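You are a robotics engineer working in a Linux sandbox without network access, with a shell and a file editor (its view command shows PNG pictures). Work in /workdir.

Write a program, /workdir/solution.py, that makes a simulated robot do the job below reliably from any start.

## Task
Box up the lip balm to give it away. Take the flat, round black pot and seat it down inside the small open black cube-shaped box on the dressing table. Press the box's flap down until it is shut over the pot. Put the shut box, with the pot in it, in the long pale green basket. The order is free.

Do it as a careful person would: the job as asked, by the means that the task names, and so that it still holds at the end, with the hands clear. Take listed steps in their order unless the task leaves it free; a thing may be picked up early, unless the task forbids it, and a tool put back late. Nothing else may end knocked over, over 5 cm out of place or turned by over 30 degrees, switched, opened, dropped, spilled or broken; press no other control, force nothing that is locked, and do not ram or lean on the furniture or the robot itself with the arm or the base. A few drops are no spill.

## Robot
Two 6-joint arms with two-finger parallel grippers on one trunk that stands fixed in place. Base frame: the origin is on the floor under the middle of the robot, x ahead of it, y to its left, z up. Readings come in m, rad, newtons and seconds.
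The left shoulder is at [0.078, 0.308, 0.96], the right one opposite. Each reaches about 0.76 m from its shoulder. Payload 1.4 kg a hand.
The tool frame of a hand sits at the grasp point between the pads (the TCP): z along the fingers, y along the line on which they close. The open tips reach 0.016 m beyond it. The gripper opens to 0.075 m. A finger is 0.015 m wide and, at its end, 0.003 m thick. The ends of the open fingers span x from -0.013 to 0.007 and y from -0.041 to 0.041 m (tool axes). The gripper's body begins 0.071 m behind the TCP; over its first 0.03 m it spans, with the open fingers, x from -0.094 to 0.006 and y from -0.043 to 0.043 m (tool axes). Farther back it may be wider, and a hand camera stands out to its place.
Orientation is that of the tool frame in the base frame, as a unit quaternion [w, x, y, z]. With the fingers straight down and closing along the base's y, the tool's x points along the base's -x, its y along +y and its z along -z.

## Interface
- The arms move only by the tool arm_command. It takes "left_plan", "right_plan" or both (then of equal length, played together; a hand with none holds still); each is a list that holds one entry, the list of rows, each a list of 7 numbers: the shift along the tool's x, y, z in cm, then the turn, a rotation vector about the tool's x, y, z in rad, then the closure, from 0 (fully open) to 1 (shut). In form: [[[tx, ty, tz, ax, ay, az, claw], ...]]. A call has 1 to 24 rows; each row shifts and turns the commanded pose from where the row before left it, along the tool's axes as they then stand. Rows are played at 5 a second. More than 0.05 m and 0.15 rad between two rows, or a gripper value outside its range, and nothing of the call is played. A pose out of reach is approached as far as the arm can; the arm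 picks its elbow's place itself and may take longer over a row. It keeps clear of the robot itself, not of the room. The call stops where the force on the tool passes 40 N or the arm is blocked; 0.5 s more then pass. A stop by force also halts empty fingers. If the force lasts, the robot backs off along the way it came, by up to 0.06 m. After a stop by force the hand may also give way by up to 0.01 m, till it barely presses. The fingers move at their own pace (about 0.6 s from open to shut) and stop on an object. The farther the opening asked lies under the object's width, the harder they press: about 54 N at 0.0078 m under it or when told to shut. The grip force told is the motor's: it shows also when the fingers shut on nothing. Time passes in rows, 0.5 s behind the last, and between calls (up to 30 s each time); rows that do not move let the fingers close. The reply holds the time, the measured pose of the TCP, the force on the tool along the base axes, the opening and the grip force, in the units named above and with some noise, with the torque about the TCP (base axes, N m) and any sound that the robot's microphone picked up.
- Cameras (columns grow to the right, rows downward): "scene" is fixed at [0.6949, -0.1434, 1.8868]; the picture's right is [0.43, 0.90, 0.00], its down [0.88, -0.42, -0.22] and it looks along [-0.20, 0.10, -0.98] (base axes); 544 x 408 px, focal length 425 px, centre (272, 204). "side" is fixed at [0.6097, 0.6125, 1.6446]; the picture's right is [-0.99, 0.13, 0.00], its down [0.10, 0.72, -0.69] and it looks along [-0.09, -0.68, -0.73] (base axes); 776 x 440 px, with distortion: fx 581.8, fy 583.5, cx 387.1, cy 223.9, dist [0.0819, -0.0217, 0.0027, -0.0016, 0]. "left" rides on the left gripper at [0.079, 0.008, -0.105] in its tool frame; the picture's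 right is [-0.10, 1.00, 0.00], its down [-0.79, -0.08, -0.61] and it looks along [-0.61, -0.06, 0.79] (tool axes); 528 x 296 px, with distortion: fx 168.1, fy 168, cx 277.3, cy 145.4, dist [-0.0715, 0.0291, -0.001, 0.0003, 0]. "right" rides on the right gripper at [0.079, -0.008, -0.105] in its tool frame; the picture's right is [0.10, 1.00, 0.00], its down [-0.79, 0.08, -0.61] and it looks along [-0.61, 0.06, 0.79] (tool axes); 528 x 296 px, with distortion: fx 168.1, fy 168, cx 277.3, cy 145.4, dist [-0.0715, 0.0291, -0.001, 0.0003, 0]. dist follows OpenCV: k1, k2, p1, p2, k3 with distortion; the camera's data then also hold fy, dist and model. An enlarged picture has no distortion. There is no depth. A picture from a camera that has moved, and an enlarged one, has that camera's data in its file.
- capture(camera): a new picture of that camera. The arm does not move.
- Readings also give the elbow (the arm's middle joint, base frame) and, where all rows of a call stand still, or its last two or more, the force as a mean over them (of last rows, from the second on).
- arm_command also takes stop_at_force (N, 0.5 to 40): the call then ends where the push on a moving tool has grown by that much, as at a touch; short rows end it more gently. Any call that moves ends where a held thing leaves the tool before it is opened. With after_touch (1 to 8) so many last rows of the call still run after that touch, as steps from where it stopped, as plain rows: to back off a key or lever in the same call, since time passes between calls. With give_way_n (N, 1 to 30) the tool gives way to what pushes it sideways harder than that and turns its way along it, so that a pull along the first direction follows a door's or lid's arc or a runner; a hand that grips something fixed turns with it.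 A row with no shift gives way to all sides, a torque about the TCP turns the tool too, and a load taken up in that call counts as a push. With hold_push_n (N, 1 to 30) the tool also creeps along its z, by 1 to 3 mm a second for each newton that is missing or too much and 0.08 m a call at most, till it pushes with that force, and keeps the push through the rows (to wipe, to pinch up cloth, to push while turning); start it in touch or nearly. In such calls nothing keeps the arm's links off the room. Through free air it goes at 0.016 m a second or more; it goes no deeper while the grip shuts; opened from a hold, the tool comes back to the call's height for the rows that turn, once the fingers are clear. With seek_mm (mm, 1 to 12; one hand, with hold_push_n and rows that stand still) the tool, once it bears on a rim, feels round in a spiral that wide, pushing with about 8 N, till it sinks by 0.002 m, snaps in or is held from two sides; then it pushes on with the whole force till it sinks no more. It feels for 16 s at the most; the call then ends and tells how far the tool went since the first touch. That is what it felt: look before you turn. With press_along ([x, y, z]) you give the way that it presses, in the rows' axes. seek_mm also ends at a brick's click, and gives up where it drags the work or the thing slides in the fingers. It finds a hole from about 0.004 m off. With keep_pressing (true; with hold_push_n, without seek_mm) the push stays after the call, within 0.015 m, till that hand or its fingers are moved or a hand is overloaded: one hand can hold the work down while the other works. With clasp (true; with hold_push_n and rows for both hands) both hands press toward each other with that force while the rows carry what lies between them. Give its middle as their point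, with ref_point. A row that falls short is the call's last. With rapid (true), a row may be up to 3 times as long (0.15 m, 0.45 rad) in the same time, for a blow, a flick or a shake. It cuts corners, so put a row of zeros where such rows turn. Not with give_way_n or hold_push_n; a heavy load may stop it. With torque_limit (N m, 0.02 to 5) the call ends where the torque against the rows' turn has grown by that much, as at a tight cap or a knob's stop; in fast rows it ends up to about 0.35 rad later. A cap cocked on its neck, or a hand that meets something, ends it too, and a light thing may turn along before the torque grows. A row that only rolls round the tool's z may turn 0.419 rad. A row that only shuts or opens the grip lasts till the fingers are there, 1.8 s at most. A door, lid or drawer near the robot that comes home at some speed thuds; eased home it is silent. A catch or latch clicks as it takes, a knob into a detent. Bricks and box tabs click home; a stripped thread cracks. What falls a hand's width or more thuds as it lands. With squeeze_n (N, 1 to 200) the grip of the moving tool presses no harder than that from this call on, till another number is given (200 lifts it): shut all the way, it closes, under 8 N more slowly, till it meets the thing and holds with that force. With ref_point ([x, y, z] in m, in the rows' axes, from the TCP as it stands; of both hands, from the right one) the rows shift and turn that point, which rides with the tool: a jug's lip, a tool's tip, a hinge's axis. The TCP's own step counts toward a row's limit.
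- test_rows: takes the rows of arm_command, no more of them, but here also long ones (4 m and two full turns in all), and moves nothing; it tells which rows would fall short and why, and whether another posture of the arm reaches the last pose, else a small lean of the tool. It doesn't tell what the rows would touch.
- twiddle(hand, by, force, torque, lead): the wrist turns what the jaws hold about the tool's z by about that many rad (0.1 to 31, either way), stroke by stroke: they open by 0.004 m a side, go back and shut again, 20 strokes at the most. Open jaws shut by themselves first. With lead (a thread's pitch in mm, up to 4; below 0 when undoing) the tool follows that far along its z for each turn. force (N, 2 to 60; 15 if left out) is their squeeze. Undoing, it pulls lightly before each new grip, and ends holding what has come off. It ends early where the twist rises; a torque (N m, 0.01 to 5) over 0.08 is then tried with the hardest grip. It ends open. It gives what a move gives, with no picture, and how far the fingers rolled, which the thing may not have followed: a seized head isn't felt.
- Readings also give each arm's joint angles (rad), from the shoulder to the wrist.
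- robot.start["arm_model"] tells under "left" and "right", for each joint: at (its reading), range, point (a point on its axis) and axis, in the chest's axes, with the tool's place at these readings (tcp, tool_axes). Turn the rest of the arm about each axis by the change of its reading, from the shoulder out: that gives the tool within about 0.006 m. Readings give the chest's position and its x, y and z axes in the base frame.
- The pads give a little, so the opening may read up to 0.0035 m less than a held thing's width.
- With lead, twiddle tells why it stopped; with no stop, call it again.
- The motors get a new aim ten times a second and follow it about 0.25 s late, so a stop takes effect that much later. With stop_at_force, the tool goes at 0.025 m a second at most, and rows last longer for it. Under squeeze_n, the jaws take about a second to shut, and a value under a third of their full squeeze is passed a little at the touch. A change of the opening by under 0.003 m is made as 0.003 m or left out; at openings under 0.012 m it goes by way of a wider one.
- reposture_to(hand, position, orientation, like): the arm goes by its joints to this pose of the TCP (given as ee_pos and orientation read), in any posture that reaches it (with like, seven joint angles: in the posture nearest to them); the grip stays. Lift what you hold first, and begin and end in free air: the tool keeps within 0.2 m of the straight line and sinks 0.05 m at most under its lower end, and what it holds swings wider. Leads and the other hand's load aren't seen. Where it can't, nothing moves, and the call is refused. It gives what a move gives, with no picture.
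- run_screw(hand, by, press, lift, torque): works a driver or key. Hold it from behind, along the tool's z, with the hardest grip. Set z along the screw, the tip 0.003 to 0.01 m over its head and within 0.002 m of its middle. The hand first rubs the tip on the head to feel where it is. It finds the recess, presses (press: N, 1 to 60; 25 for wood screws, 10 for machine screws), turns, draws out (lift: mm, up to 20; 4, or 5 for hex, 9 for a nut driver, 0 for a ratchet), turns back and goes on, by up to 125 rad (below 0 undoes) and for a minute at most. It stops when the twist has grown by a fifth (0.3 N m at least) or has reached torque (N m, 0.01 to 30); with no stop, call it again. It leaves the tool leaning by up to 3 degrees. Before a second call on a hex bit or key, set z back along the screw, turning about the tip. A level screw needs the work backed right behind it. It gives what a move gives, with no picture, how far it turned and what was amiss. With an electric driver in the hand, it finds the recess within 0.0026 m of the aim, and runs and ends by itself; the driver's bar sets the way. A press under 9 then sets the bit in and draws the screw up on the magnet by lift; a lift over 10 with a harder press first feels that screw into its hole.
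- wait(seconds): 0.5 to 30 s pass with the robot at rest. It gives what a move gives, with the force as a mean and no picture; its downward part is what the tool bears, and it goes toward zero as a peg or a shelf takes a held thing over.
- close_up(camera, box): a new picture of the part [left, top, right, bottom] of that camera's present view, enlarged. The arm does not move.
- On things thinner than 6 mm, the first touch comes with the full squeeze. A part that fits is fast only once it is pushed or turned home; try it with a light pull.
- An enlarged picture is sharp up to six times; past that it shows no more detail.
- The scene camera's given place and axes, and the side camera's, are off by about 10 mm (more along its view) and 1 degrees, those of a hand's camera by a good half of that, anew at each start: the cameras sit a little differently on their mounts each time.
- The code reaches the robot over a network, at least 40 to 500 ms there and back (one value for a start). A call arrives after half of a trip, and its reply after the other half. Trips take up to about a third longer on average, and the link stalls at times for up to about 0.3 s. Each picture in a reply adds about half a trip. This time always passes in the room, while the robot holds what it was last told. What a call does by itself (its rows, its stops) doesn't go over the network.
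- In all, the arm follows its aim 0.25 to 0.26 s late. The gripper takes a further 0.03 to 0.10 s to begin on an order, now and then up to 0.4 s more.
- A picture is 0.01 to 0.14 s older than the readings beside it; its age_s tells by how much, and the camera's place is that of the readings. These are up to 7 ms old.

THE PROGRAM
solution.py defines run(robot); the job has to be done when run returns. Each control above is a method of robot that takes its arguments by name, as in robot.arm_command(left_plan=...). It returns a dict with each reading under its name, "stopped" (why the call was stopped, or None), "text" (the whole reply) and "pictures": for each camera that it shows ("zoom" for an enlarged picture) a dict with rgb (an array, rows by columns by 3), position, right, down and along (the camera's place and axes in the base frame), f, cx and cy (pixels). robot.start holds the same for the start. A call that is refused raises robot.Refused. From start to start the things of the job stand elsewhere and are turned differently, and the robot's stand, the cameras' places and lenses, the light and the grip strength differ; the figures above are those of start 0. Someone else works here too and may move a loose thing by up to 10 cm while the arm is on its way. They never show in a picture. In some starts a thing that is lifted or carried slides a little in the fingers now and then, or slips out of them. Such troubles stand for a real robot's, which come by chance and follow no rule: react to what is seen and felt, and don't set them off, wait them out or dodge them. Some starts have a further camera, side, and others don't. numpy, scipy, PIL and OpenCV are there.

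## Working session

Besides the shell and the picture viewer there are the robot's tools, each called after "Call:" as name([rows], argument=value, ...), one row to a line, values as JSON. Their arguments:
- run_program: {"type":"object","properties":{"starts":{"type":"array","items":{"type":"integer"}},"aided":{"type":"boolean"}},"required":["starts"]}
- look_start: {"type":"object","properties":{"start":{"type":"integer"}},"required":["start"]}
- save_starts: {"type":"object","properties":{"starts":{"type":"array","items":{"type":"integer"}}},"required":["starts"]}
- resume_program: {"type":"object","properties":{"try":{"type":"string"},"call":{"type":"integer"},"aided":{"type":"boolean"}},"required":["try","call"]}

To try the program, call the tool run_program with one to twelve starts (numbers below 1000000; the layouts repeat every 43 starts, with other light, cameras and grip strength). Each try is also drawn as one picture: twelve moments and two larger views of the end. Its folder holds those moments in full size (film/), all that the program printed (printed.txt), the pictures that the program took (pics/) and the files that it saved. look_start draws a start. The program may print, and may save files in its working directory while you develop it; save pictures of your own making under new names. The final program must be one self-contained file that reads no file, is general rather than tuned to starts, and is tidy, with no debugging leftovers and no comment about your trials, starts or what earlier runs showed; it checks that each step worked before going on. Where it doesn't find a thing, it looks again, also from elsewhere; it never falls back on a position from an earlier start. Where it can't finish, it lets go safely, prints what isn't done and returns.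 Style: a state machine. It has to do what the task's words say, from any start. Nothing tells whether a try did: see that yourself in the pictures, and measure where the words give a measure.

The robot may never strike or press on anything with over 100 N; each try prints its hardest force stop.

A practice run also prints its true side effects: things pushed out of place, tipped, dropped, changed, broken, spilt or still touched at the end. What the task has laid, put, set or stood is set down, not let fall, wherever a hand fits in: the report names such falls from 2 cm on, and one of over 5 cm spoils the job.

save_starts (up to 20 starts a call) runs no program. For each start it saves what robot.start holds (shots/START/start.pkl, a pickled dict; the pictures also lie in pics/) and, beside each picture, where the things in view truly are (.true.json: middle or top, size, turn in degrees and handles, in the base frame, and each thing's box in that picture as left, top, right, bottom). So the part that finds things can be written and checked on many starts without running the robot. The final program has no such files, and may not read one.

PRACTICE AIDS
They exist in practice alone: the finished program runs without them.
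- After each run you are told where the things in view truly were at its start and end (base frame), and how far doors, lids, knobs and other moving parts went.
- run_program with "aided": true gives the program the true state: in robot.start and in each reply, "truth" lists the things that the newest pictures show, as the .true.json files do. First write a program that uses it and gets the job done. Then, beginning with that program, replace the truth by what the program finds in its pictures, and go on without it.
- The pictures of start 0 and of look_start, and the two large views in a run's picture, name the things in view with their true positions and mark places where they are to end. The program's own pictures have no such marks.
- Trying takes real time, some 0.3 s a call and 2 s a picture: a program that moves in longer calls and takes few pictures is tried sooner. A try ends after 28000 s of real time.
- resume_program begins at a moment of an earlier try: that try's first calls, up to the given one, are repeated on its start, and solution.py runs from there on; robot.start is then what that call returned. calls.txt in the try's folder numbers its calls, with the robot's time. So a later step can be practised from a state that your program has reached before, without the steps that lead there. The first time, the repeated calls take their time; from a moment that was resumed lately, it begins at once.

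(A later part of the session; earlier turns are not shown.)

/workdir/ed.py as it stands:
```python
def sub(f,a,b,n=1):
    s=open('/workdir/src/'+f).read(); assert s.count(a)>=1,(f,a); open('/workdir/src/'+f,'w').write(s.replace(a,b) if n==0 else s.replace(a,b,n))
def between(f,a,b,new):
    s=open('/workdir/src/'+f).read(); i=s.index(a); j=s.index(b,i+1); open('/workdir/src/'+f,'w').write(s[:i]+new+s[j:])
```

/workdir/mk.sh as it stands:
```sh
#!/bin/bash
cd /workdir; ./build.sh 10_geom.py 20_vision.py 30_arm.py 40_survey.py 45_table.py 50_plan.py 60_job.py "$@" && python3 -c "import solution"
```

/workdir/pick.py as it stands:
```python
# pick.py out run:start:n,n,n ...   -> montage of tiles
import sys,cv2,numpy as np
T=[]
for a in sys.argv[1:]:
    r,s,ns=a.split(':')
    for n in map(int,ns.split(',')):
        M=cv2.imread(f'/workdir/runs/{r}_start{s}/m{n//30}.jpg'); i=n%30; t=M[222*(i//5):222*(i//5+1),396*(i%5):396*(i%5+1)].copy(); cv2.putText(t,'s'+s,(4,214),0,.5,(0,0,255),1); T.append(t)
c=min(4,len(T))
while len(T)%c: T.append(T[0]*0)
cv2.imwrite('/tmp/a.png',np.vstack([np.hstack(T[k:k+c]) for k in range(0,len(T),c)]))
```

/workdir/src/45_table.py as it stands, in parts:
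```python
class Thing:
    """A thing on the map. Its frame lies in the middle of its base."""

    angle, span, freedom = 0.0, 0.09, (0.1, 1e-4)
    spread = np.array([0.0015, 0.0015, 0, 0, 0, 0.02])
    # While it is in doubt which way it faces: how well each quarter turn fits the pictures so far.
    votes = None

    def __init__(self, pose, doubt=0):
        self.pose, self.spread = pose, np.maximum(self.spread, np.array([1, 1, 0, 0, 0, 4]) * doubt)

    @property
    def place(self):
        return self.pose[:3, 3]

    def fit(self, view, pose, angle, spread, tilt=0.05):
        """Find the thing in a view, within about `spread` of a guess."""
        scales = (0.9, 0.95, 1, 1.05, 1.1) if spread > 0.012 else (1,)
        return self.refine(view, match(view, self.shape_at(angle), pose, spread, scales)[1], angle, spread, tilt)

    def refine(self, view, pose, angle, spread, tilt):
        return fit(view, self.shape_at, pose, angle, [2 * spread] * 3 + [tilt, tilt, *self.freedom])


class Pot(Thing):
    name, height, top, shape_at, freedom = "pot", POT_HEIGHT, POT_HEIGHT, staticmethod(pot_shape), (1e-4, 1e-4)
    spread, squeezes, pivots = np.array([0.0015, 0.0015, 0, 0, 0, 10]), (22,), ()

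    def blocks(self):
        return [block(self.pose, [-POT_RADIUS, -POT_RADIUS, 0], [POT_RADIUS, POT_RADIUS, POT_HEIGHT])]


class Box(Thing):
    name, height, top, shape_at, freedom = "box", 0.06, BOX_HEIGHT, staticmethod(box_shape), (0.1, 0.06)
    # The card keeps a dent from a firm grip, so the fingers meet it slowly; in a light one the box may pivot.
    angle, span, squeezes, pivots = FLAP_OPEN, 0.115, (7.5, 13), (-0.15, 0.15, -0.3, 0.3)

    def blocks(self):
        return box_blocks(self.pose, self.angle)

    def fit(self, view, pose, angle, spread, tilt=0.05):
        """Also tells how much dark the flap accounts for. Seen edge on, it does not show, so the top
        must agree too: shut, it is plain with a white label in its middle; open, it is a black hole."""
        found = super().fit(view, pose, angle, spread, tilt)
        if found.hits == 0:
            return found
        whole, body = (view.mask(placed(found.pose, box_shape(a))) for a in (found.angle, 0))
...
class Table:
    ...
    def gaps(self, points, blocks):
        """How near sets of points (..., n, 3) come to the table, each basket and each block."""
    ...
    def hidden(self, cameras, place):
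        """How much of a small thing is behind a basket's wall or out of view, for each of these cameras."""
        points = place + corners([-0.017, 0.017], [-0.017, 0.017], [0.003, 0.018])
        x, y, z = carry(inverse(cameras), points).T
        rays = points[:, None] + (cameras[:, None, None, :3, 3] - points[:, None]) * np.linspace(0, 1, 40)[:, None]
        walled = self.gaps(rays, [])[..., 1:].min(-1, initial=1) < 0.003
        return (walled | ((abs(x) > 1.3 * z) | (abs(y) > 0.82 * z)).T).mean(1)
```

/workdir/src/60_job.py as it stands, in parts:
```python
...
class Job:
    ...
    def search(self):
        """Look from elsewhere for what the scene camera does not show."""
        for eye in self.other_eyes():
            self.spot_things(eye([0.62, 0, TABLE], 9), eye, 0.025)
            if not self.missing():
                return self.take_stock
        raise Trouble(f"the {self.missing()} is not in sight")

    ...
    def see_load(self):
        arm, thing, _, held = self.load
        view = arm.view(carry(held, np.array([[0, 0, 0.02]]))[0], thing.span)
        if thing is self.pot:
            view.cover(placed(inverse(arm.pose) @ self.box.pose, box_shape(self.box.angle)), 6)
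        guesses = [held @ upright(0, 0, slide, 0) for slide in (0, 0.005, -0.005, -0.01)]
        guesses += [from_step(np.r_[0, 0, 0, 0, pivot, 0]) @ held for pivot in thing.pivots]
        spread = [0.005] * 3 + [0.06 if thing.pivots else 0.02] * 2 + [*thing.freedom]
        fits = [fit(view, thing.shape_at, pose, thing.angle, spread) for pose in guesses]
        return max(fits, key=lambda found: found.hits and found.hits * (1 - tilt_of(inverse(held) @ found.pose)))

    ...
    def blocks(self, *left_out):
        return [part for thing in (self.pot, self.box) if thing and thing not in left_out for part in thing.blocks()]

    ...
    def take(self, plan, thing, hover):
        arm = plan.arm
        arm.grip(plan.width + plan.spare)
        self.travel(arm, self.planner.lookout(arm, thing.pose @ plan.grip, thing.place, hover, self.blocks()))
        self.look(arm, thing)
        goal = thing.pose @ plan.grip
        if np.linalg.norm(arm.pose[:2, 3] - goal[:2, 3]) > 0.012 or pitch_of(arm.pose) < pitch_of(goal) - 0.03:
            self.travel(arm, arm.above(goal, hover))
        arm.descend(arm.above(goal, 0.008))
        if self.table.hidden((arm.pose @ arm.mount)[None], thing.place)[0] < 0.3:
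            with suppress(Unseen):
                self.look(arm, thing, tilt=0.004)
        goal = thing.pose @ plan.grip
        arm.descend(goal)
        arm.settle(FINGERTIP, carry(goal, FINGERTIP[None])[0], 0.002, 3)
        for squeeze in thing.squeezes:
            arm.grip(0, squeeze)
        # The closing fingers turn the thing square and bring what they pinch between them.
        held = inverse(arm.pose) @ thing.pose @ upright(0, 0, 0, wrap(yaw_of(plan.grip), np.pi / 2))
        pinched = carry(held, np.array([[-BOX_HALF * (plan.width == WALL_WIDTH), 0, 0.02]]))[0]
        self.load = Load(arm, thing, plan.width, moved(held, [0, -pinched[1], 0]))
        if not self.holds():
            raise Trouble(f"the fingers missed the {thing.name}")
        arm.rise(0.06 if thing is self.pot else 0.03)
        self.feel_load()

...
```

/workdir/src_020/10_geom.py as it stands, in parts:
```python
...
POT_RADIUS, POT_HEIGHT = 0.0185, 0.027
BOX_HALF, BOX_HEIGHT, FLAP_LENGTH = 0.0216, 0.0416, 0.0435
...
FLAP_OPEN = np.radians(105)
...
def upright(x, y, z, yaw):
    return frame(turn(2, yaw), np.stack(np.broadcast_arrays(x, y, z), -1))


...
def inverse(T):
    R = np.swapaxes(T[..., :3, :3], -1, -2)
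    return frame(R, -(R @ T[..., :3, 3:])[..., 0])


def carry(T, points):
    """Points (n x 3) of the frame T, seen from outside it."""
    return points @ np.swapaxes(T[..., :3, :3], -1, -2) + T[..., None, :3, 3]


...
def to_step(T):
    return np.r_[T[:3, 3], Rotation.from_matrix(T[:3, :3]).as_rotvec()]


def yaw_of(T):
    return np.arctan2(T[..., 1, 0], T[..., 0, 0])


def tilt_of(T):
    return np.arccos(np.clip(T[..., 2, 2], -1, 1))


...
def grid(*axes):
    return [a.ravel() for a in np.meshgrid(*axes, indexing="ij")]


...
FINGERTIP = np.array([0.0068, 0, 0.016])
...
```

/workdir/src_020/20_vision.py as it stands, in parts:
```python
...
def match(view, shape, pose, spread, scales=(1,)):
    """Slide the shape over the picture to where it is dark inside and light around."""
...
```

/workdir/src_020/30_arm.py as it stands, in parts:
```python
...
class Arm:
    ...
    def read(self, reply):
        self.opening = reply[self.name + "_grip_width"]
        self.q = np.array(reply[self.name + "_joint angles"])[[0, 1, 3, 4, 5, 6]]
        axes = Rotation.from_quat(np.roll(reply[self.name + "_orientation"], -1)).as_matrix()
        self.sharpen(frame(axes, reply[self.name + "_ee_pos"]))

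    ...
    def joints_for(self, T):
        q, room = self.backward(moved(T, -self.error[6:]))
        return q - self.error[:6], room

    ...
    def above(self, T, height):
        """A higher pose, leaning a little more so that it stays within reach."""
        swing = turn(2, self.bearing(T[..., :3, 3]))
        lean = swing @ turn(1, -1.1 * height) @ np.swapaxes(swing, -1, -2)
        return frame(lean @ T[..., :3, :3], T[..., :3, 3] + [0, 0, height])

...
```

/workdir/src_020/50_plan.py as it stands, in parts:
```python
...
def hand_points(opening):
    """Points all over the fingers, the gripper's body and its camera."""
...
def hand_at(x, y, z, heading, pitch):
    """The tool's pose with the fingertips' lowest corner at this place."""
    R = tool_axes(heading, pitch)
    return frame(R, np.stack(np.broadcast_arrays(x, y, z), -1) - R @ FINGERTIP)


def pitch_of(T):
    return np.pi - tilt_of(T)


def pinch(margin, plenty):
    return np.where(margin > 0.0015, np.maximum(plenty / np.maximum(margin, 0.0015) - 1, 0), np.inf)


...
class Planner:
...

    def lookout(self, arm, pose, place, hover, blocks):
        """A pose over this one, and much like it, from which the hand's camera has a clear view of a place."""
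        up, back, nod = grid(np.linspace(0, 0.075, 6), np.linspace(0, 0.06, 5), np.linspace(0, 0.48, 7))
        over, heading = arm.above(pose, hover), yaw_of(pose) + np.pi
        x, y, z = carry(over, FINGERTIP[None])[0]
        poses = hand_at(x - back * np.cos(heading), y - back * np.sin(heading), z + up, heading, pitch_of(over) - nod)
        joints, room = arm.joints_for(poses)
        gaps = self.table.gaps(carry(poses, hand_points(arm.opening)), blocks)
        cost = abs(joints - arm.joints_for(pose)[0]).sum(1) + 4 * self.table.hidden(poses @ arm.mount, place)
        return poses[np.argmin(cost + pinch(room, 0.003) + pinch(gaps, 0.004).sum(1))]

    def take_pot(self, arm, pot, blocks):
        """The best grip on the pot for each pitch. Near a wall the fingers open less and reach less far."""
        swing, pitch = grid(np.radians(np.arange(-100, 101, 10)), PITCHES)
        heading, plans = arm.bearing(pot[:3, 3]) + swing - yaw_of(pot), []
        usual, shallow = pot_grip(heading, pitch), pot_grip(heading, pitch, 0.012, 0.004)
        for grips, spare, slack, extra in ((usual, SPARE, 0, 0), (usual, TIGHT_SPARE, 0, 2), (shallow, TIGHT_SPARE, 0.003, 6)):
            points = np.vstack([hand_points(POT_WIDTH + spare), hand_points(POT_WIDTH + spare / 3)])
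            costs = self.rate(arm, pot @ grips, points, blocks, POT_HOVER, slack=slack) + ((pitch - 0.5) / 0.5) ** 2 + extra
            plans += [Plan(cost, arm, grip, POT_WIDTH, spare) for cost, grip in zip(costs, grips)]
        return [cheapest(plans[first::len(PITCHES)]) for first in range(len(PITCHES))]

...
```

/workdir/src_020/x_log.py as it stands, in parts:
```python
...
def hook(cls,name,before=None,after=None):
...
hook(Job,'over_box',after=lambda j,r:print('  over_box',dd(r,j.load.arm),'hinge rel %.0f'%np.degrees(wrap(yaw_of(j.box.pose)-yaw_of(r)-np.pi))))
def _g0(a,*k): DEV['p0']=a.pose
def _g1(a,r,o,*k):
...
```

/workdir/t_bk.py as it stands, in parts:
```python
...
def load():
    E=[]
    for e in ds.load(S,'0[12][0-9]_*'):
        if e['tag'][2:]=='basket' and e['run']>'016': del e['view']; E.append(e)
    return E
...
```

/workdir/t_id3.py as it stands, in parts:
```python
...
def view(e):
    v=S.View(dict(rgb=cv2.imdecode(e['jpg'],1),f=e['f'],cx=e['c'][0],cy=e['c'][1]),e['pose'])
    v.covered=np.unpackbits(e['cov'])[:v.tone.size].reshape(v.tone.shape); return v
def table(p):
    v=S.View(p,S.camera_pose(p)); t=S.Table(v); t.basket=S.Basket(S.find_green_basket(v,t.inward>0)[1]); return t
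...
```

```bash
cd /workdir && python3 - <<'EOF'
import pickle,numpy as np,glob
# every time the box was displaced between two hand views with no grip between them
for d in sorted(glob.glob('runs/0[12][0-9]_*')):
    try: L=pickle.load(open(d+'/log.pkl','rb'))
    except Exception: continue
    prev=None
    for e in L:
        T=e['truth']
        if 'tag' not in e: continue
        for k in ('lip balm box','lip balm pot','give away basket'):
            if prev and k in T and k in prev['truth'] and e['tag'][2:] in('box','pot','basket') and prev['tag'][2:] in('box','pot','basket'):
                a,b=prev['truth'][k],T[k]
                if 'centre' in a and 'centre' in b:
                    dd=np.array(b['centre'])-a['centre']
                    if np.linalg.norm(dd[:2])>.02 and abs(dd[2])<.01:
                        g0,g1=prev['guess'][0][0][:3,3],e['guess'][0][0][:3,3]
                        print(d[5:],prev['n'],e['n'],prev['tag'],e['tag'],k[-6:],(dd*1000).round(),'yaw',a.get('yaw'),b.get('yaw'),'tilt',b.get('tilt'),'dist %.0f -> %.0f'%(np.linalg.norm(g0)*1000,np.linalg.norm(g1)*1000))
        prev=e
EOF
```

```text
015_start7 11 12 r box r box lm box [-36.  37.   1.] yaw 159.0 -180.0 tilt 3 dist 173 -> 85
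015_start8 14 15 r box r box lm box [ 90. -35.   0.] yaw -62.0 -21.0 tilt 0 dist 177 -> 74
018_start13 10 11 r box r box lm box [69. -7.  0.] yaw -51.0 -21.0 tilt 0 dist 172 -> 74
018_start14 11 12 r box r box lm box [ 35. -48.   2.] yaw -45.0 -23.0 tilt 5 dist 179 -> 67
018_start20 15 16 l box l box lm box [86.  4.  0.] yaw -105.0 -120.0 tilt 0 dist 186 -> 68
020_start31 10 11 r box r box lm box [54. 26.  0.] yaw 38.0 60.0 tilt 0 dist 175 -> 100
020_start34 10 11 r box r box lm box [-67.  30.   0.] yaw 133.0 165.0 tilt 0 dist 174 -> 74
021_start1 10 11 r box r box lm box [ 59. -23.   0.] yaw -15.0 11.0 tilt 0 dist 178 -> 80
021_start38 8 9 r box r box lm box [ 36. -90.   0.] yaw 118.0 73.0 tilt 0 dist 173 -> 80
021_start40 10 11 r box r box lm box [47. 49.  4.] yaw 39.0 104.0 tilt 82 dist 172 -> 73
021_start42 11 12 r box r box lm box [-35. -61.   6.] yaw -91.0 -53.0 tilt 19 dist 203 -> 80
```

```bash
cd /workdir && python3 - <<'EOF'
import glob,re
n=0;ns=0
for d in sorted(glob.glob('runs/0[12][0-9]_*')):
    if d[5:8]<'015': continue
    try: L=open(d+'/out.txt').read().split('\n')
    except Exception: continue
    n+=1; state=''; any_=0; last=''
    for i,l in enumerate(L):
        m=re.match(r'([A-Z_]+) t=',l)
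        if m and m[1] not in('SURVEY','RECOVER'): state=m[1]
        if l.startswith('  take'): last=l.strip()[:60]
        if '!! Slipped' in l or 'not held properly' in l or 'very fingertips' in l:
            nxt=next((x for x in L[i:] if x.startswith('  pot') and '|' in x),'|')
            print(d[5:],state,re.sub(r'.*!! (\w+) in (\w+): .*?(row \d+|not held|fingertips).*',r'\1 \2 \3',l),last,'|',nxt.split('|')[1]); any_=1
    ns+=any_
print(n,ns)
EOF
```

```text
017_start11 FETCH_POT Slipped take row 6 take pot p25 sw0 tip [-1.5  0.2 16. ] |  pot=([0.639, 0.219, 0.764], -75.0, 0) box=([0.541, 0.032, 0.77], 22.0, 0) flap=105.0
017_start11 SEAT_POT Slipped seat_pot row 9 take pot p25 sw0 tip [-1.5  0.2 16. ] |  pot=([0.613, 0.134, 0.764], -104.0, 0) box=([0.541, 0.032, 0.77], 22.0, 0) flap=105.0
017_start11 FETCH_POT Slipped take row 8 take pot p25 sw0 tip [-1.4  0.4 16. ] |  pot=([0.603, 0.105, 0.764], -101.0, 0) box=([0.541, 0.032, 0.77], 22.0, 0) flap=105.0
017_start9 DELIVER Slipped deliver row 9 take box p30 sw28 tip [-0.  0. 26.] |  pot=([0.595, -0.115, 0.763], -112.0, 0) box=([0.595, -0.114, 0.77], -121.0, 0) flap=-0.0
018_start18 SEAT_POT Slipped seat_pot row 6 take pot p40 sw0 tip [-1.5  0.3 12. ] |  pot=([0.731, 0.178, 0.768], -15.0, 180) box=([0.597, -0.021, 0.77], -120.0, 0) flap=105.0
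018_start20 MOVE_BOX Trouble feel_load not held take box p60 sw-42 tip [-8.  0. 26.] |  pot=([0.58, 0.25, 0.764], -90.0, 0) box=([0.67, 0.025, 0.77], -105.0, 0) flap=105.0
020_start33 SEAT_POT Slipped seat_pot row 9 take pot p35 sw0 tip [-1.5  0.2 12. ] |  pot=([0.635, 0.109, 0.768], 1.0, 180) box=([0.568, -0.015, 0.77], -150.0, 0) flap=105.2
020_start35 DELIVER Slipped take row 5 take box p40 sw23 tip [ 0.  0. 26.] |  pot=([0.57, 0.076, 0.763], -112.0, 0) box=([0.571, 0.076, 0.77], -122.0, 0) flap=-0.0
020_start37 DELIVER Slipped deliver row 8 take box p40 sw21 tip [ 0.  0. 32.] |  pot=([0.584, -0.187, 0.763], -121.0, 0) box=([0.583, -0.185, 0.77], -146.0, 0) flap=-0.0
020_start37 DELIVER Slipped deliver row 19 take box p55 sw24 tip [ 0.  8. 32.] |  pot=([0.662, -0.257, 0.77], -121.0, 90) box=([0.659, -0.254, 0.771], 89.0, 90) flap=0.0
021_start38 DELIVER Slipped take row 5 take box p50 sw19 tip [ 0.  8. 32.] |  pot=([0.565, -0.035, 0.763], -103.0, 0) box=([0.565, -0.036, 0.77], -137.0, 0) flap=-0.0
021_start38 DELIVER Slipped take row 5 take box p50 sw18 tip [ 0.  8. 32.] |  pot=([0.568, -0.036, 0.763], -102.0, 0) box=([0.569, -0.037, 0.77], -136.0, 0) flap=-0.0
021_start40 FETCH_POT Slipped take row 6 take pot p50 sw10 tip [-1.5  0.1 12. ] |  pot=([0.628, 0.149, 0.764], -89.0, 0) box=([0.629, -0.071, 0.774], 104.0, 82) flap=105.7
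021_start40 MOVE_BOX Trouble feel_load not held take box p30 sw-12 tip [ 0.  0. 18.] |  pot=([0.625, 0.145, 0.764], -86.0, 0) box=([0.634, -0.069, 0.774], 104.0, 82) flap=104.9
021_start41 SEAT_POT Slipped seat_pot row 14 take pot p40 sw0 tip [-1.5  0.1 12. ] |  pot=([0.569, -0.005, 0.77], -73.0, 90) box=([0.569, -0.004, 0.77], -159.0, 0) flap=105.8
021_start41 DELIVER Slipped deliver row 9 take box p30 sw-7 tip [-0.  0. 18.] |  pot=([0.629, -0.094, 0.77], 116.0, 90) box=([0.631, -0.091, 0.77], -155.0, 0) flap=-0.0
64 10
```

```bash
cd /workdir && sed -n 44,166p runs/021_start38/out.txt | cut -c1-190
```

```text
    #17 r box 1.03 hits 163 fl 105 sd [0.4 0.2 0.4]
      miss [-0.2 -1.  -0.6 -0.2 -0.1 -0.2] yaw 163
  take box p35 sw-17 tip [ 0.  0. 18.]
    #18 r box 1.00 hits 196 fl 106 sd [0.2 0.1 0.1]
      miss [-0.1  1.1  0.6 -0.2 -0.3  0.2] yaw 163
    #19 r box 1.00 hits 211 fl 105 sd [0.1 0.1 0.1]
      miss [-0.8  2.3 -0.1 -0.1 -0.1 -0.2] yaw 163
      settle True [ 0.9  1.2 -1.1] calls 0
      grip moved hand [ 1.9 -0.1  0.7]
      grip moved hand [ 0.1 -0.   0. ]
    #20 held 1.00 0.54 1.00 0.51 1.00 0.99 1.00 0.69 hits 95 fl 105 sd [0.5 0.3 0.2]
      slid [-2.   0.3 -3.4  0.4 -0.2 -1. ] tip [-0.3 -0.2 21.4] pitch 36 w 42.0 pot=([0.63, 0.15, 0.764], -90.0, 0) box=([0.585, -0.271, 0.797], 73.0, 4) flap=105.0
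  set_down [ 570. -100.  750.] p36 sw69 cost 9.6 tilt 0
  let_go at [ 572.3 -101.2  753.5] in box [-0.   0.   3.5]
SURVEY t=158 real=175 
    filled 0.033
    filled 0.031
    #21 scene 1.11 0.98 1.09 0.99 0.92 0.95 0.22 hits 226 fl 105 sd [0.8 0.2 2.3]
    #22 scene 0.05 0.05 0.05 0.05 0.05 0.06 0.96 hits 128 fl 0 sd [0.5 0.7 3.5]
    #23 scene 1.10 1.02 1.15 1.04 0.95 0.99 0.24 hits 177 fl 105 sd [0.6 0.3 1.9]
  pot [643.  131.9 752. ] box (array([ 570., -101.,  750.]), -89, 105, array([99.6, 41.7, 54.6, 31.8])) packed False shut False | pot=([0.63, 0.15, 0.764], -90.0, 0) box=([0.556, -0.08, 0.77
CHOOSE t=167 real=190 
FETCH_POT t=167 real=196 left 2.8 w=0.037
    #24 l box 1.11 hits 211 fl 104 sd [0.2 0.2 0.3]
      miss [ 2.8  0.2 -1.  -0.7  0.6 -0.7] yaw -89
    #25 l pot 0.91 hits 138 fl 0 sd [0.6 0.3 0.4]
      miss [ 3.1 -1.7 -1.6 -0.2 -0.8  0. ] yaw -0
  take pot p50 sw10 tip [-1.5  0.2 12. ]
    #26 l pot 0.94 hits 162 fl 0 sd [0.4 0.1 0.2]
      miss [-0.   0.1 -0.1  0.1 -0.3 -0. ] yaw 0
      settle True [ 0.4  1.8 -0.3] calls 0
      grip moved hand [ 1.7 -1.9  1.7]
    #27 held 0.86 0.86 0.15 0.13 hits 115 fl 0 sd [0.6 0.1 0.1]
      slid [-1.1 -0.1  1.8 -0.5  0.1 -0. ] tip [ 1.7 -0.  11.8] pitch 51 w 36.2 pot=([0.626, 0.147, 0.817], -90.0, 3) box=([0.556, -0.08, 0.77], -179.0, 0) flap=105.0
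SEAT_POT t=208 real=243 
  over_box p51 sw-30 hinge rel -21
    #28 held 0.59 0.07 0.56 0.05 hits 77 fl 0 sd [1.5 0.3 0.3]
      slid [ 5.6  0.6 -2.1  1.2  1.4 -0. ] tip [-4.3 -0.3 13.8] pitch 52 w 36.2 pot=([0.558, -0.082, 0.882], -152.0, 5) box=([0.556, -0.08, 0.77], -179.0, 0) flap=105.0
  over_box p52 sw-31 hinge rel -21
    #29 l box 1.14 hits 142 fl 105 sd [0.4 0.2 0.2]
      miss [-3.2 -0.9  2.7 -0.1  0.1  0.4] yaw -89
  over_box p52 sw-31 hinge rel -21
    #30 l box 1.10 hits 190 fl 104 sd [0.3 0.1 0.2]
      miss [-0.7 -0.1 -0.2  0.1 -0.8  0.1] yaw -89
      settle False [-0.7 -0.1  0.9] calls 5
    #31 l box 1.17 hits 187 fl 104 sd [0.3 0.1 0.2]
      miss [ 1.7 -1.5 -0.2 -0.1  0.  -0.2] yaw -89
      settle False [-0.3 -0.4  0.2] calls 5
    #32 l box 1.16 hits 189 fl 105 sd [0.3 0.1 0.2]
      miss [-0.3  0.4 -0.   0.1 -0.2  0.1] yaw -89
      settle True [-0.2  0.1  0. ] calls 0
      dip 19.5 lead 16 [-0.1 -0.3 38.7] False
      dip 2.0 lead 18 [-0.2 -0.2 38.6] False
    #33 l box 1.14 hits 176 fl 105 sd [0.3 0.1 0.2]
      lowered False [ 0.4  0.9 39. ] box moved [ 2.7  2.6 -0.1  0.3 -0.4 -0.4] pot=([0.557, -0.076, 0.802], -153.0, 2) box=([0.559, -0.082, 0.77], -180.0, 0) flap=105.0
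  over_box p52 sw-31 hinge rel -21
    #34 held 0.52 0.57 0.43 0.18 hits 81 fl 0 sd [0.7 0.1 0.2]
      slid [10.9  1.4  1.7 -1.4 -0.6  0. ] tip [-15.1  -2.1  12.2] pitch 51 w 36.2 pot=([0.552, -0.074, 0.886], -153.0, 6) box=([0.559, -0.082, 0.77], -180.0, 0) flap=105.0
  over_box p51 sw-31 hinge rel -21
    #35 l box 1.23 hits 209 fl 106 sd [0.3 0.1 0.2]
      miss [ 3.6  1.9 -0.  -0.3  0.7 -0.4] yaw -89
  over_box p51 sw-31 hinge rel -21
    #36 l box 1.23 hits 198 fl 104 sd [0.3 0.1 0.2]
      miss [ 0.  -0.2  0.5 -0.1  0.  -0.1] yaw -90
      settle False [-0.  -0.2 -0.1] calls 3
    #37 l box 1.19 hits 186 fl 102 sd [0.3 0.1 0.2]
      miss [-0.7  0.5 -0.4  0.1  0.2  0.1] yaw -90
      settle True [ 0.1  0.7 -0.1] calls 0
      dip 20.1 lead 20 [ 1.4  1.3 41.7] False
      dip 7.4 lead 26 [ 2.3  1.2 41.3] False
      dip 6.8 lead 30 [ 2.7  1.7 40.9] False
      dip 6.1 lead 34 [ 3.4  2.7 41.2] False
    #38 l box 1.20 hits 178 fl 104 sd [0.3 0.1 0.1]
      lowered False [ 0.9 -0.1 42.1] box moved [ 2.4  3.8 -0.7  0.6 -0.3 -0.2] pot=([0.553, -0.07, 0.802], -148.0, 3) box=([0.563, -0.085, 0.77], -180.0, 1) flap=105.1
  over_box p51 sw-31 hinge rel -21
    #39 held 0.57 0.10 0.49 0.29 hits 86 fl 0 sd [0.6 0.1 0.2]
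      slid [ 1.2  0.  -1.7 -0.4 -0.5 -0. ] tip [-16.2  -2.2  14. ] pitch 51 w 36.0 pot=([0.549, -0.069, 0.885], -148.0, 7) box=([0.563, -0.086, 0.77], -180.0, 0) flap=105.1
  over_box p51 sw-31 hinge rel -21
    #40 l box 1.18 hits 196 fl 104 sd [0.2 0.1 0.2]
      miss [ 4.1  3.8  0.4 -0.2  0.4 -0.3] yaw -90
  over_box p51 sw-31 hinge rel -22
    #41 l box 1.24 hits 203 fl 103 sd [0.3 0.1 0.2]
      miss [-0.2 -0.3 -0.2 -0.1  0.2  0. ] yaw -90
      settle False [ 0.2 -0.1  1.3] calls 4
    #42 l box 1.26 hits 206 fl 103 sd [0.3 0.1 0.2]
      miss [-0.8  0.4 -0.3 -0.   0.1  0. ] yaw -90
      settle False [-0.3  0.4 -0.8] calls 1
    #43 l box 1.24 hits 193 fl 103 sd [0.3 0.1 0.2]
      miss [-0.2  0.4 -0.   0.2 -0.  -0. ] yaw -90
      settle True [-0.4  0.8 -0.8] calls 0
      dip 18.0 lead 22 [ 0.4 -0.6 40. ] False
      dip 4.4 lead 21 [ 1.3  0.3 39.5] False
      dip 3.4 lead 24 [ 1.4  0.5 39.4] False
      dip 3.3 lead 27 [ 1.8  0.8 39.4] False
    #44 l box 1.21 hits 179 fl 104 sd [0.3 0.1 0.2]
      lowered False [-0.  -0.  40.5] box moved [ 3.   5.8 -0.4  0.6 -0.3 -0.2] pot=([0.559, -0.072, 0.802], -147.0, 3) box=([0.569, -0.088, 0.77], -180.0, 0) flap=105.1
  over_box p51 sw-31 hinge rel -22
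    #45 held 0.58 0.14 0.46 0.27 hits 88 fl 0 sd [0.6 0.1 0.2]
      slid [ 0.3 -0.  -0.2 -0.2 -0.7 -0. ] tip [-16.3  -2.2  14.4] pitch 50 w 36.0 pot=([0.552, -0.07, 0.884], -147.0, 6) box=([0.569, -0.089, 0.77], 180.0, 0) flap=105.1
  over_box p50 sw-31 hinge rel -22
    #46 l box 1.24 hits 196 fl 105 sd [0.3 0.1 0.2]
      miss [ 4.1  5.3  0.6 -0.1  0.2 -0.3] yaw -90
  over_box p50 sw-31 hinge rel -22
    #47 l box 1.27 hits 208 fl 104 sd [0.3 0.1 0.2]
      miss [-1.5  1.1 -0.5  0.  -0.   0.1] yaw -90
      settle False [ 0.5 -0.4 -1.7] calls 2
    #48 l box 1.24 hits 191 fl 104 sd [0.3 0.1 0.2]
      miss [ 0.9 -0.7  0.1  0.2 -0.4 -0.1] yaw -90
      settle False [-0.  -0.2 -1. ] calls 3
    #49 l box 1.24 hits 192 fl 103 sd [0.3 0.1 0.2]
      miss [-0.2  0.3  0.   0.  -0.1  0. ] yaw -90
      settle True [-0.1  0.  -1.1] calls 0
      dip 17.8 lead 17 [-0.2 -0.2 39.4] False
      dip 3.3 lead 20 [ 0.7 -0.1 39.4] False
      dip 3.2 lead 22 [ 0.9 -0.2 39.3] False
      dip 3.1 lead 22 [ 1.3  0.7 39.1] False
    #50 l box 1.20 hits 180 fl 104 sd [0.3 0.1 0.1]
      lowered False [ 0.8  0.1 40.2] box moved [ 2.3  5.7 -0.7  0.5 -0.2  0.1] pot=([0.565, -0.076, 0.802], -147.0, 3) box=([0.574, -0.092, 0.77], -180.0, 1) flap=105.1
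  !! Trouble in seat_pot: the pot does not go into the box
RECOVER t=357 real=458 
  set_down [643.  131.9 752. ] p50 sw16 cost 0.1 tilt 0
  let_go at [641.8 129.8 750.8] in box [-242.    60.5    0.8]
SURVEY t=372 real=475 
```

```bash
cd /workdir && python3 pick.py 021:38:27,28,33,34,39,45 021:41:17 021:39:20
```

```text
(no output)
```

View /tmp/a.png

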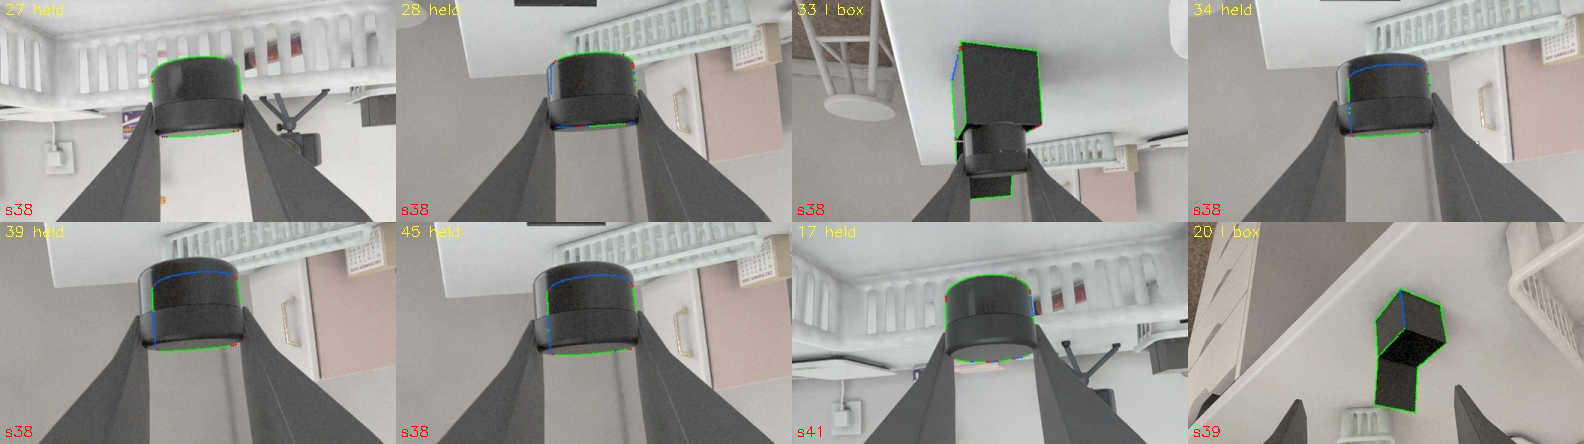

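```bash
cd /workdir && python3 - <<'EOF'
import glob,re
for d in sorted(glob.glob('runs/0[12][0-9]_*')):
    if d[5:8]<'019': continue
    L=open(d+'/out.txt').read().split('\n'); th=None; out=[]
    for i,l in enumerate(L):
        if l.startswith('  take'): th=l.split()[1]; out.append('|') if th=='pot' else 0
        if l.startswith('      slid') and th=='pot':
            s=[float(x) for x in re.search(r'slid \[(.*?)\]',l)[1].split()]
            sh=max(map(float,re.search(r'held ([-\d. ]+) hits',L[i-1])[1].replace('-','0').split()))
            out.append('(%.1f %.1f %.1f s%.2f)'%(*s[:3],sh))
        if l.startswith('      lowered'): out.append(l.split()[1][0])
    print(d[5:],' '.join(out))
EOF
cat t_held.py | head -40
```

```text
019_start18 | (-3.4 0.1 -0.1 s1.00) (0.4 0.2 -0.1 s0.94) T
019_start20 
019_start21 | (-5.3 0.1 -0.9 s0.84) (-0.1 -0.1 -0.0 s0.84) T
019_start22 | (-3.2 0.1 1.5 s0.86) (7.6 0.1 1.4 s0.86) F (1.0 0.7 -0.1 s0.82) F (0.2 0.0 -0.0 s0.81) F (-0.2 -0.0 0.0 s0.81) F | (-2.4 -0.6 2.4 s0.73) (0.9 0.5 -0.2 s0.83) T
019_start23 | (-5.5 -0.4 -0.7 s0.80) (0.0 0.1 0.3 s0.86) T
019_start24 | (-3.4 0.2 0.1 s0.89) (-0.3 -0.0 0.3 s0.87) T
019_start25 | (-0.2 -0.2 1.7 s0.89) (-0.0 -0.3 -0.1 s0.92) T
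019_start26 | (-0.4 -0.3 2.1 s0.81) (0.1 0.1 -0.4 s0.91) T
019_start27 | (-3.3 -0.4 0.8 s0.86) (0.0 0.4 -0.0 s0.91) T
019_start28 | (-3.1 0.3 0.9 s0.98) (-0.7 -0.1 0.2 s0.93) T
020_start20 | (-0.6 -0.2 0.3 s0.95) (-0.2 0.1 0.2 s0.87) T
020_start29 | (-1.1 -0.0 1.1 s0.99) (-0.7 0.1 -3.4 s0.87) T
020_start30 | (-1.1 -0.2 0.7 s0.99) (-1.2 0.3 0.5 s0.68) T
020_start31 | (-1.1 -0.1 1.1 s1.00) (0.2 -0.1 -0.2 s0.88) T
020_start32 | (-1.9 -0.0 1.6 s0.87) (0.3 -0.1 -0.1 s0.88) T
020_start33 | (-0.2 -0.1 0.8 s0.98) | (-0.1 1.3 1.8 s0.76) (-0.2 0.4 -2.5 s0.85) T
020_start34 | (-0.6 -0.1 1.4 s0.99) (-0.7 0.0 0.2 s0.88) T
020_start35 | (-0.2 -0.2 0.9 s0.84) (-0.1 0.2 -0.1 s0.91) T
020_start36 | (-0.4 0.1 0.7 s0.91) (-0.2 -0.1 0.0 s0.92) T
020_start37 | (-3.8 -0.1 1.4 s0.65) (-0.1 0.0 -0.1 s0.91) T
021_start0 | (-2.4 -0.2 0.9 s0.76) (0.8 0.2 -0.3 s0.90) T
021_start1 | (-0.7 -0.2 1.7 s0.76) (0.3 0.3 -0.2 s0.81) T
021_start3 | (-1.1 -0.1 1.0 s1.00) (-0.6 0.2 0.1 s0.94) T
021_start36 | (-0.3 0.1 1.1 s0.93) (-0.5 -0.0 0.1 s0.95) T
021_start37 | (-2.8 -0.0 1.4 s0.78) (-0.5 0.1 0.2 s0.95) T
021_start38 | (-1.1 -0.1 1.8 s0.86) (5.6 0.6 -2.1 s0.59) F (10.9 1.4 1.7 s0.57) F (1.2 0.0 -1.7 s0.57) F (0.3 -0.0 -0.2 s0.58) F | (-0.8 -0.2 1.5 s0.99) (-0.2 -0.0 0.0 s0.88) T
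021_start39 | (8.9 -1.2 -3.1 s0.52) (-10.5 0.4 3.6 s0.83) T
021_start4 | (0.4 -0.2 1.1 s1.00) (-0.1 0.2 0.0 s0.92) T
021_start40 | | (2.2 -0.4 1.4 s0.76) (0.8 -0.1 -0.1 s0.78)
021_start41 | (-0.2 -0.0 1.3 s0.72)
021_start42 | (-0.2 -0.0 1.1 s0.98) (-0.6 0.2 0.2 s0.83) T
021_start8 | (-0.2 -0.2 1.2 s0.92) (-0.8 0.2 0.2 s0.84) T
import sys,solution as S,ds,numpy as np,re,pickle
from multiprocessing import Pool
import t_id3 as T
np.set_printoptions(precision=1,suppress=True,linewidth=200)
U=np.array([1000,1000,1000,57.3,57.3,57.3])
def one(e):
    v=T.view(e); held,angle=e['guess'][0]; th=(S.Pot if e['what']=='pot' else S.Box)(None); out=[]
    sway=float(sys.argv[2]) if e['what']=='pot' else .06
    G=[held@S.upright(0,0,z,0) for z in (0,.005,-.005,-.01)]+[S.from_step(np.r_[0,0,0,0,p,0])@held for p in (-.15,.15,-.3,.3)]
    for g in G:
        F=S.fit(v,th.shape_at,g,angle,[.005]*3+[sway,sway,*th.freedom])
        out.append((F.hits,F.share,*(S.to_step(S.inverse(held)@F.pose)*U)) if F.hits else (0,)*8)
    return np.array(out)
if __name__=='__main__':
    E=[]
    for e in ds.load(S,sys.argv[1]):
        if e['tag']!='held' or len(e['guess'])!=5: continue
        txt=open('runs/'+e['run']+'/out.txt').read(); i=txt.index('#%d held'%e['n']); e['what']=re.findall(r'  take (\w+)',txt[:i])[-1]
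        t=re.search(e['what']+r'=\(\[.*?\], .*?, (\d+)\)',txt[i:i+600]); e['tilt']=t and t.group(1); del e['view']; E.append(e)
    R=Pool(2).map(one,E); pickle.dump([(e['run'],e['n'],e['what'],e['tilt'],r) for e,r in zip(E,R)],open('/tmp/held.pkl','wb'))
```

```bash
cd /workdir && ./mk.sh && cat > t_held2.py <<'EOF'
import sys,solution as S,ds,numpy as np,re,pickle
from multiprocessing import Pool
import t_id3 as T
np.set_printoptions(precision=1,suppress=True,linewidth=200)
def seqs():
    out={}
    for e in ds.load(S,'0[12][0-9]_*'):
        if e['run']<'019' or e['tag']!='held': continue
        txt=open('runs/'+e['run']+'/out.txt').read(); i=txt.index('#%d held'%e['n']); tk=re.findall(r'  take (\w+)',txt[:i])
        if tk[-1]!='pot' or not e['fit']: continue
        del e['view']; out.setdefault((e['run'],len(tk)),[]).append(e)
    return out
def one(a):
    es,side,tilt=a; held=es[0]['guess'][0][0]; ref=max(es,key=lambda e:e['fit'][4])['fit'][0]; res=[]
    for e in es:
        v=T.view(e)
        fits=[S.fit(v,S.pot_shape,held@S.upright(0,0,z,0),0,[side,side,.005,tilt,tilt,1e-4,1e-4]) for z in (0,.005,-.005,-.01)]
        F=max(fits,key=lambda f:f.hits and f.hits*(1-S.tilt_of(S.inverse(held)@f.pose)))
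        if F.hits: held=F.pose
        d=S.to_step(S.inverse(ref)@held)[:3]*1000; res.append((np.hypot(*d[:2]),d[2],F.share))
    return np.array(res)
if __name__=='__main__':
    Q=seqs()
    for side,tilt in ((.005,.02),(.001,.02),(.0005,.02),(.0005,.01),(.0003,.01)):
        R=Pool(2).map(one,[(es,side,tilt) for es in Q.values()]); A=np.vstack(R)
        print(side,tilt,len(A),'h pct',np.percentile(A[:,0],[50,90,97,100]),'share',np.percentile(A[:,2]*100,[0,3,10,50]))
        for k,r in zip(Q,R):
            if r[:,0].max()>1.8 or r[:,2].min()<.55: print('    ',k,r[:,0],r[:,1],r[:,2]*100)
EOF
export OMP_NUM_THREADS=1 OPENBLAS_NUM_THREADS=1; python3 t_held2.py
```

```text
0.005 0.02 72 h pct [ 0.3  7.5 15.8 18.1] share [51.9 57.5 72.1 86.2]
     ('019_start22', 2) [7.7 7.4 7.5 7.6 7.6] [-0.2 -0.2 -0.2 -0.2 -0.1] [82.  73.8 82.2 79.4 79.4]
     ('019_start23', 2) [2.1 2.1] [-0.1 -0. ] [80.3 84.2]
     ('019_start26', 1) [2.  0.5] [-0.2 -0.1] [80.9 87.9]
     ('019_start27', 2) [6.7 6.6] [-0.1 -0.2] [87.3 84.7]
     ('021_start38', 3) [ 0.1  5.6 16.7 17.8 18.1] [ 0.  -2.1 -0.6 -2.4 -2.5] [85.8 58.8 57.4 56.6 57.5]
     ('021_start39', 2) [10.3  0. ] [-4.1  0. ] [51.9 82.9]
0.001 0.02 72 h pct [0.5 2.9 7.4 7.5] share [58.3 62.  73.1 86.7]
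     ('019_start22', 2) [7.2 7.3 7.4 7.5 7.5] [-0.2 -0.1 -0.1 -0.2 -0.1] [84.1 73.1 81.2 80.1 79.4]
     ('019_start23', 2) [1.5 2. ] [-0.2 -0. ] [83.9 84.2]
     ('019_start26', 1) [2.  1.9] [-0.2 -0.5] [82.4 84.7]
     ('019_start27', 2) [6.2 6.6] [-0.2 -0.2] [84.3 84.7]
     ('020_start37', 1) [2.2 1.6] [-0.5 -0.4] [63.8 89. ]
     ('021_start39', 2) [3. 1.] [-2.6 -0.2] [59.8 82.7]
     ('021_start40', 3) [2.2 1.7] [0.4 0.3] [77.9 80.2]
0.0005 0.02 72 h pct [1.2 5.1 6.8 7.5] share [54.4 59.  64.  82.8]
     ('019_start18', 2) [2.3 1.7] [-0.8 -0.6] [85.1 83.1]
     ('019_start21', 2) [5.4 5.5] [0.9 1. ] [65.2 72.9]
     ('019_start22', 2) [5.1 6.1 7.  7.3 7.5] [-0.4 -0.2 -0.1 -0.1 -0.1] [70.2 79.1 82.7 81.6 81.6]
     ('019_start22', 3) [2.2 2.1] [-0.5 -0.4] [63.9 81.2]
     ('019_start23', 2) [3.5 3.3] [-0.2 -0.1] [59.4 70.5]
     ('019_start24', 1) [2.1 1.3] [-0.6 -0.6] [70.4 68.2]
     ('019_start26', 1) [2.1 2.1] [-0.2 -0.6] [80.2 84.6]
     ('019_start27', 2) [4.5 5.2] [-0.4 -0.2] [68.2 83.5]
     ('019_start28', 2) [1.9 1.6] [-0.8 -0.8] [84.8 79.9]
     ('020_start37', 1) [3.5 3.1] [-0.9 -0.8] [59.2 82.8]
     ('021_start37', 1) [2.7 2.3] [-0.8 -0.6] [73.8 81.8]
     ('021_start39', 2) [1.9 2.3] [-2.3  0.5] [56.9 54.4]
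     ('021_start40', 3) [2.8 2.7] [0.5 0.4] [77.3 78.8]
0.0005 0.01 72 h pct [1.1 5.1 6.8 7.5] share [26.2 59.8 65.  84.2]
     ('019_start18', 2) [2.  1.5] [-0.7 -0.5] [86.6 83.8]
     ('019_start21', 2) [5.3 5.4] [1. 1.] [64.7 72.7]
     ('019_start22', 2) [5.1 6.1 6.9 7.3 7.5] [-0.3 -0.2 -0.2 -0.1 -0.1] [69.5 80.6 82.  81.6 80.1]
     ('019_start22', 3) [1.9 1.8] [-0.4 -0.4] [64.9 82.7]
     ('019_start23', 2) [3.3 3.3] [-0.1 -0.1] [59.7 69. ]
     ('019_start24', 1) [1.9 1.2] [-0.5 -0.6] [70.9 71.5]
     ('019_start26', 1) [2.1 1.9] [-0.2 -0.6] [80.2 84.6]
     ('019_start27', 2) [4.5 5.2] [-0.3 -0.2] [65.9 81.9]
     ('019_start28', 2) [1.8 1.4] [-0.7 -0.7] [87.  80.6]
     ('020_start33', 3) [1.7 1.9] [ 2.2 -0.6] [72.9 84.8]
     ('020_start37', 1) [3.  2.7] [-0.8 -0.7] [60.5 85.2]
     ('021_start37', 1) [2.3 1.9] [-0.7 -0.5] [72.3 84.8]
     ('021_start38', 3) [0.8 1.7 1.9 0.1 0.1] [-0.1 -1.2 -1.4 -1.8 -1.8] [84.3 57.1 62.1 84.1 80.1]
     ('021_start39', 2) [1.9 1.4] [-0.8 -0.3] [26.2 79.1]
     ('021_start40', 3) [2.6 2.4] [0.4 0.4] [75.8 78.8]
0.0003 0.01 72 h pct [1.3 3.6 4.8 5.5] share [26.5 54.2 60.8 80.8]
     ('019_start18', 2) [2.7 2.5] [-1.  -0.8] [79.9 80.8]
     ('019_start21', 2) [5.5 5.5] [1.1 1. ] [64.4 73.2]
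     ('019_start22', 2) [4.6 4.7 4.7 4.8 4.8] [-0.4 -0.3 -0.3 -0.3 -0.3] [62.3 58.9 60.6 64.4 63. ]
     ('019_start22', 3) [2.2 2.1] [-0.5 -0.4] [63.9 81.2]
     ('019_start23', 2) [3.5 3.4] [-0.1 -0.1] [57.9 69. ]
     ('019_start24', 1) [3.1 3.1] [-0.4 -0.4] [65.2 66.1]
     ('019_start26', 1) [2.2 2.1] [-0.2 -0.6] [77.9 83.8]
     ('019_start27', 2) [3.4 3.4] [-0.3 -0.3] [57.6 66.1]
     ('019_start28', 2) [2.4 2.2] [-0.9 -1. ] [76.6 72.6]
     ('020_start30', 2) [0.9 0.9] [-0.4 -0.4] [94.1 53.7]
     ('020_start33', 3) [1.7 1.8] [ 2.2 -0.6] [74.4 82.6]
     ('020_start37', 1) [3.6 3.4] [-1.  -0.9] [59.2 76.2]
     ('021_start37', 1) [2.9 2.7] [-0.9 -0.8] [67.4 78.1]
     ('021_start38', 3) [0.9 1.3 1.4 0.7 0.6] [-0.2 -1.2 -1.3 -1.9 -1.9] [83.6 50.4 62.1 83.4 80.9]
     ('021_start39', 2) [1.5 1.4] [-4.  -0.3] [26.5 77.7]
     ('021_start40', 3) [2.8 2.7] [0.4 0.5] [75.  76.5]
```

```bash
cd /workdir && python3 - <<'EOF'
from ed import *
between('45_table.py','class Pot(Thing):','    def blocks(self):','''class Pot(Thing):
    name, height, top, shape_at = "pot", POT_HEIGHT, POT_HEIGHT, staticmethod(pot_shape)
    spread, freedom = np.array([0.0015, 0.0015, 0, 0, 0, 10]), (1e-4, 1e-4)
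    squeezes, give, pivots = (22,), (0.001, 0.001, 0.005, 0.02, 0.02), ()

''')
between('45_table.py','class Box(Thing):','    def blocks(self):','''class Box(Thing):
    name, height, top, shape_at = "box", 0.06, BOX_HEIGHT, staticmethod(box_shape)
    angle, span, freedom = FLAP_OPEN, 0.115, (0.1, 0.06)
    # The card keeps a dent from a firm grip, so the fingers meet it slowly; in a light one the box may pivot.
    squeezes, give, pivots = (7.5, 13), (0.005, 0.005, 0.005, 0.06, 0.06), (-0.15, 0.15, -0.3, 0.3)

''')
sub('45_table.py','''    def fit(self, view, pose, angle, spread, tilt=0.05):
        """Find''','''    @property
    def peak(self):
        return self.place[2] + max(part.points[:, 2].max() for part in self.shape_at(self.angle))

    def fit(self, view, pose, angle, spread, tilt=0.05):
        """Find''')
sub('60_job.py','''        spread = [0.005] * 3 + [0.06 if thing.pivots else 0.02] * 2 + [*thing.freedom]
        fits = [fit(view, thing.shape_at, pose, thing.angle, spread) for pose in guesses]
''','''        fits = [fit(view, thing.shape_at, pose, thing.angle, thing.give + thing.freedom) for pose in guesses]
''')
between('50_plan.py','    def lookout(','    def take_pot','''    def lookout(self, arm, pose, thing, hover, blocks):
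        """A pose over this one, and much like it, from which the hand's camera has a clear view of a thing.
        Till the thing is seen in its place, the whole hand had best stay higher than it."""
        up, back, nod = grid(np.linspace(0, 0.075, 6), np.linspace(0, 0.06, 5), np.linspace(0, 0.48, 7))
        over, heading = arm.above(pose, hover), yaw_of(pose) + np.pi
        x, y, z = carry(over, FINGERTIP[None])[0]
        poses = hand_at(x - back * np.cos(heading), y - back * np.sin(heading), z + up, heading, pitch_of(over) - nod)
        joints, room = arm.joints_for(poses)
        points = carry(poses, hand_points(arm.opening))
        cost = abs(joints - arm.joints_for(pose)[0]).sum(1) + 4 * self.table.hidden(poses @ arm.mount, thing.place)
        cost += 150 * np.maximum(thing.peak + 0.014 - points[..., 2].min(1), 0)
        return poses[np.argmin(cost + pinch(room, 0.003) + pinch(self.table.gaps(points, blocks), 0.004).sum(1))]

''')
sub('60_job.py','thing.pose @ plan.grip, thing.place, hover,','thing.pose @ plan.grip, thing, hover,')
sub('x_log.py',"def _g0(a,*k)","hook(Planner,'lookout',after=lambda p,r,arm,pose,th,*a:print('      lookout',dd(r,arm),'tip',(carry(r,FINGERTIP[None])[0]-th.place)*1000,'low %.0f'%(1000*(carry(r,hand_points(arm.opening))[:,2].min()-th.peak))))\ndef _g0(a,*k)")
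EOF
./mk.sh x_log.py
```

```text
(no output)
```

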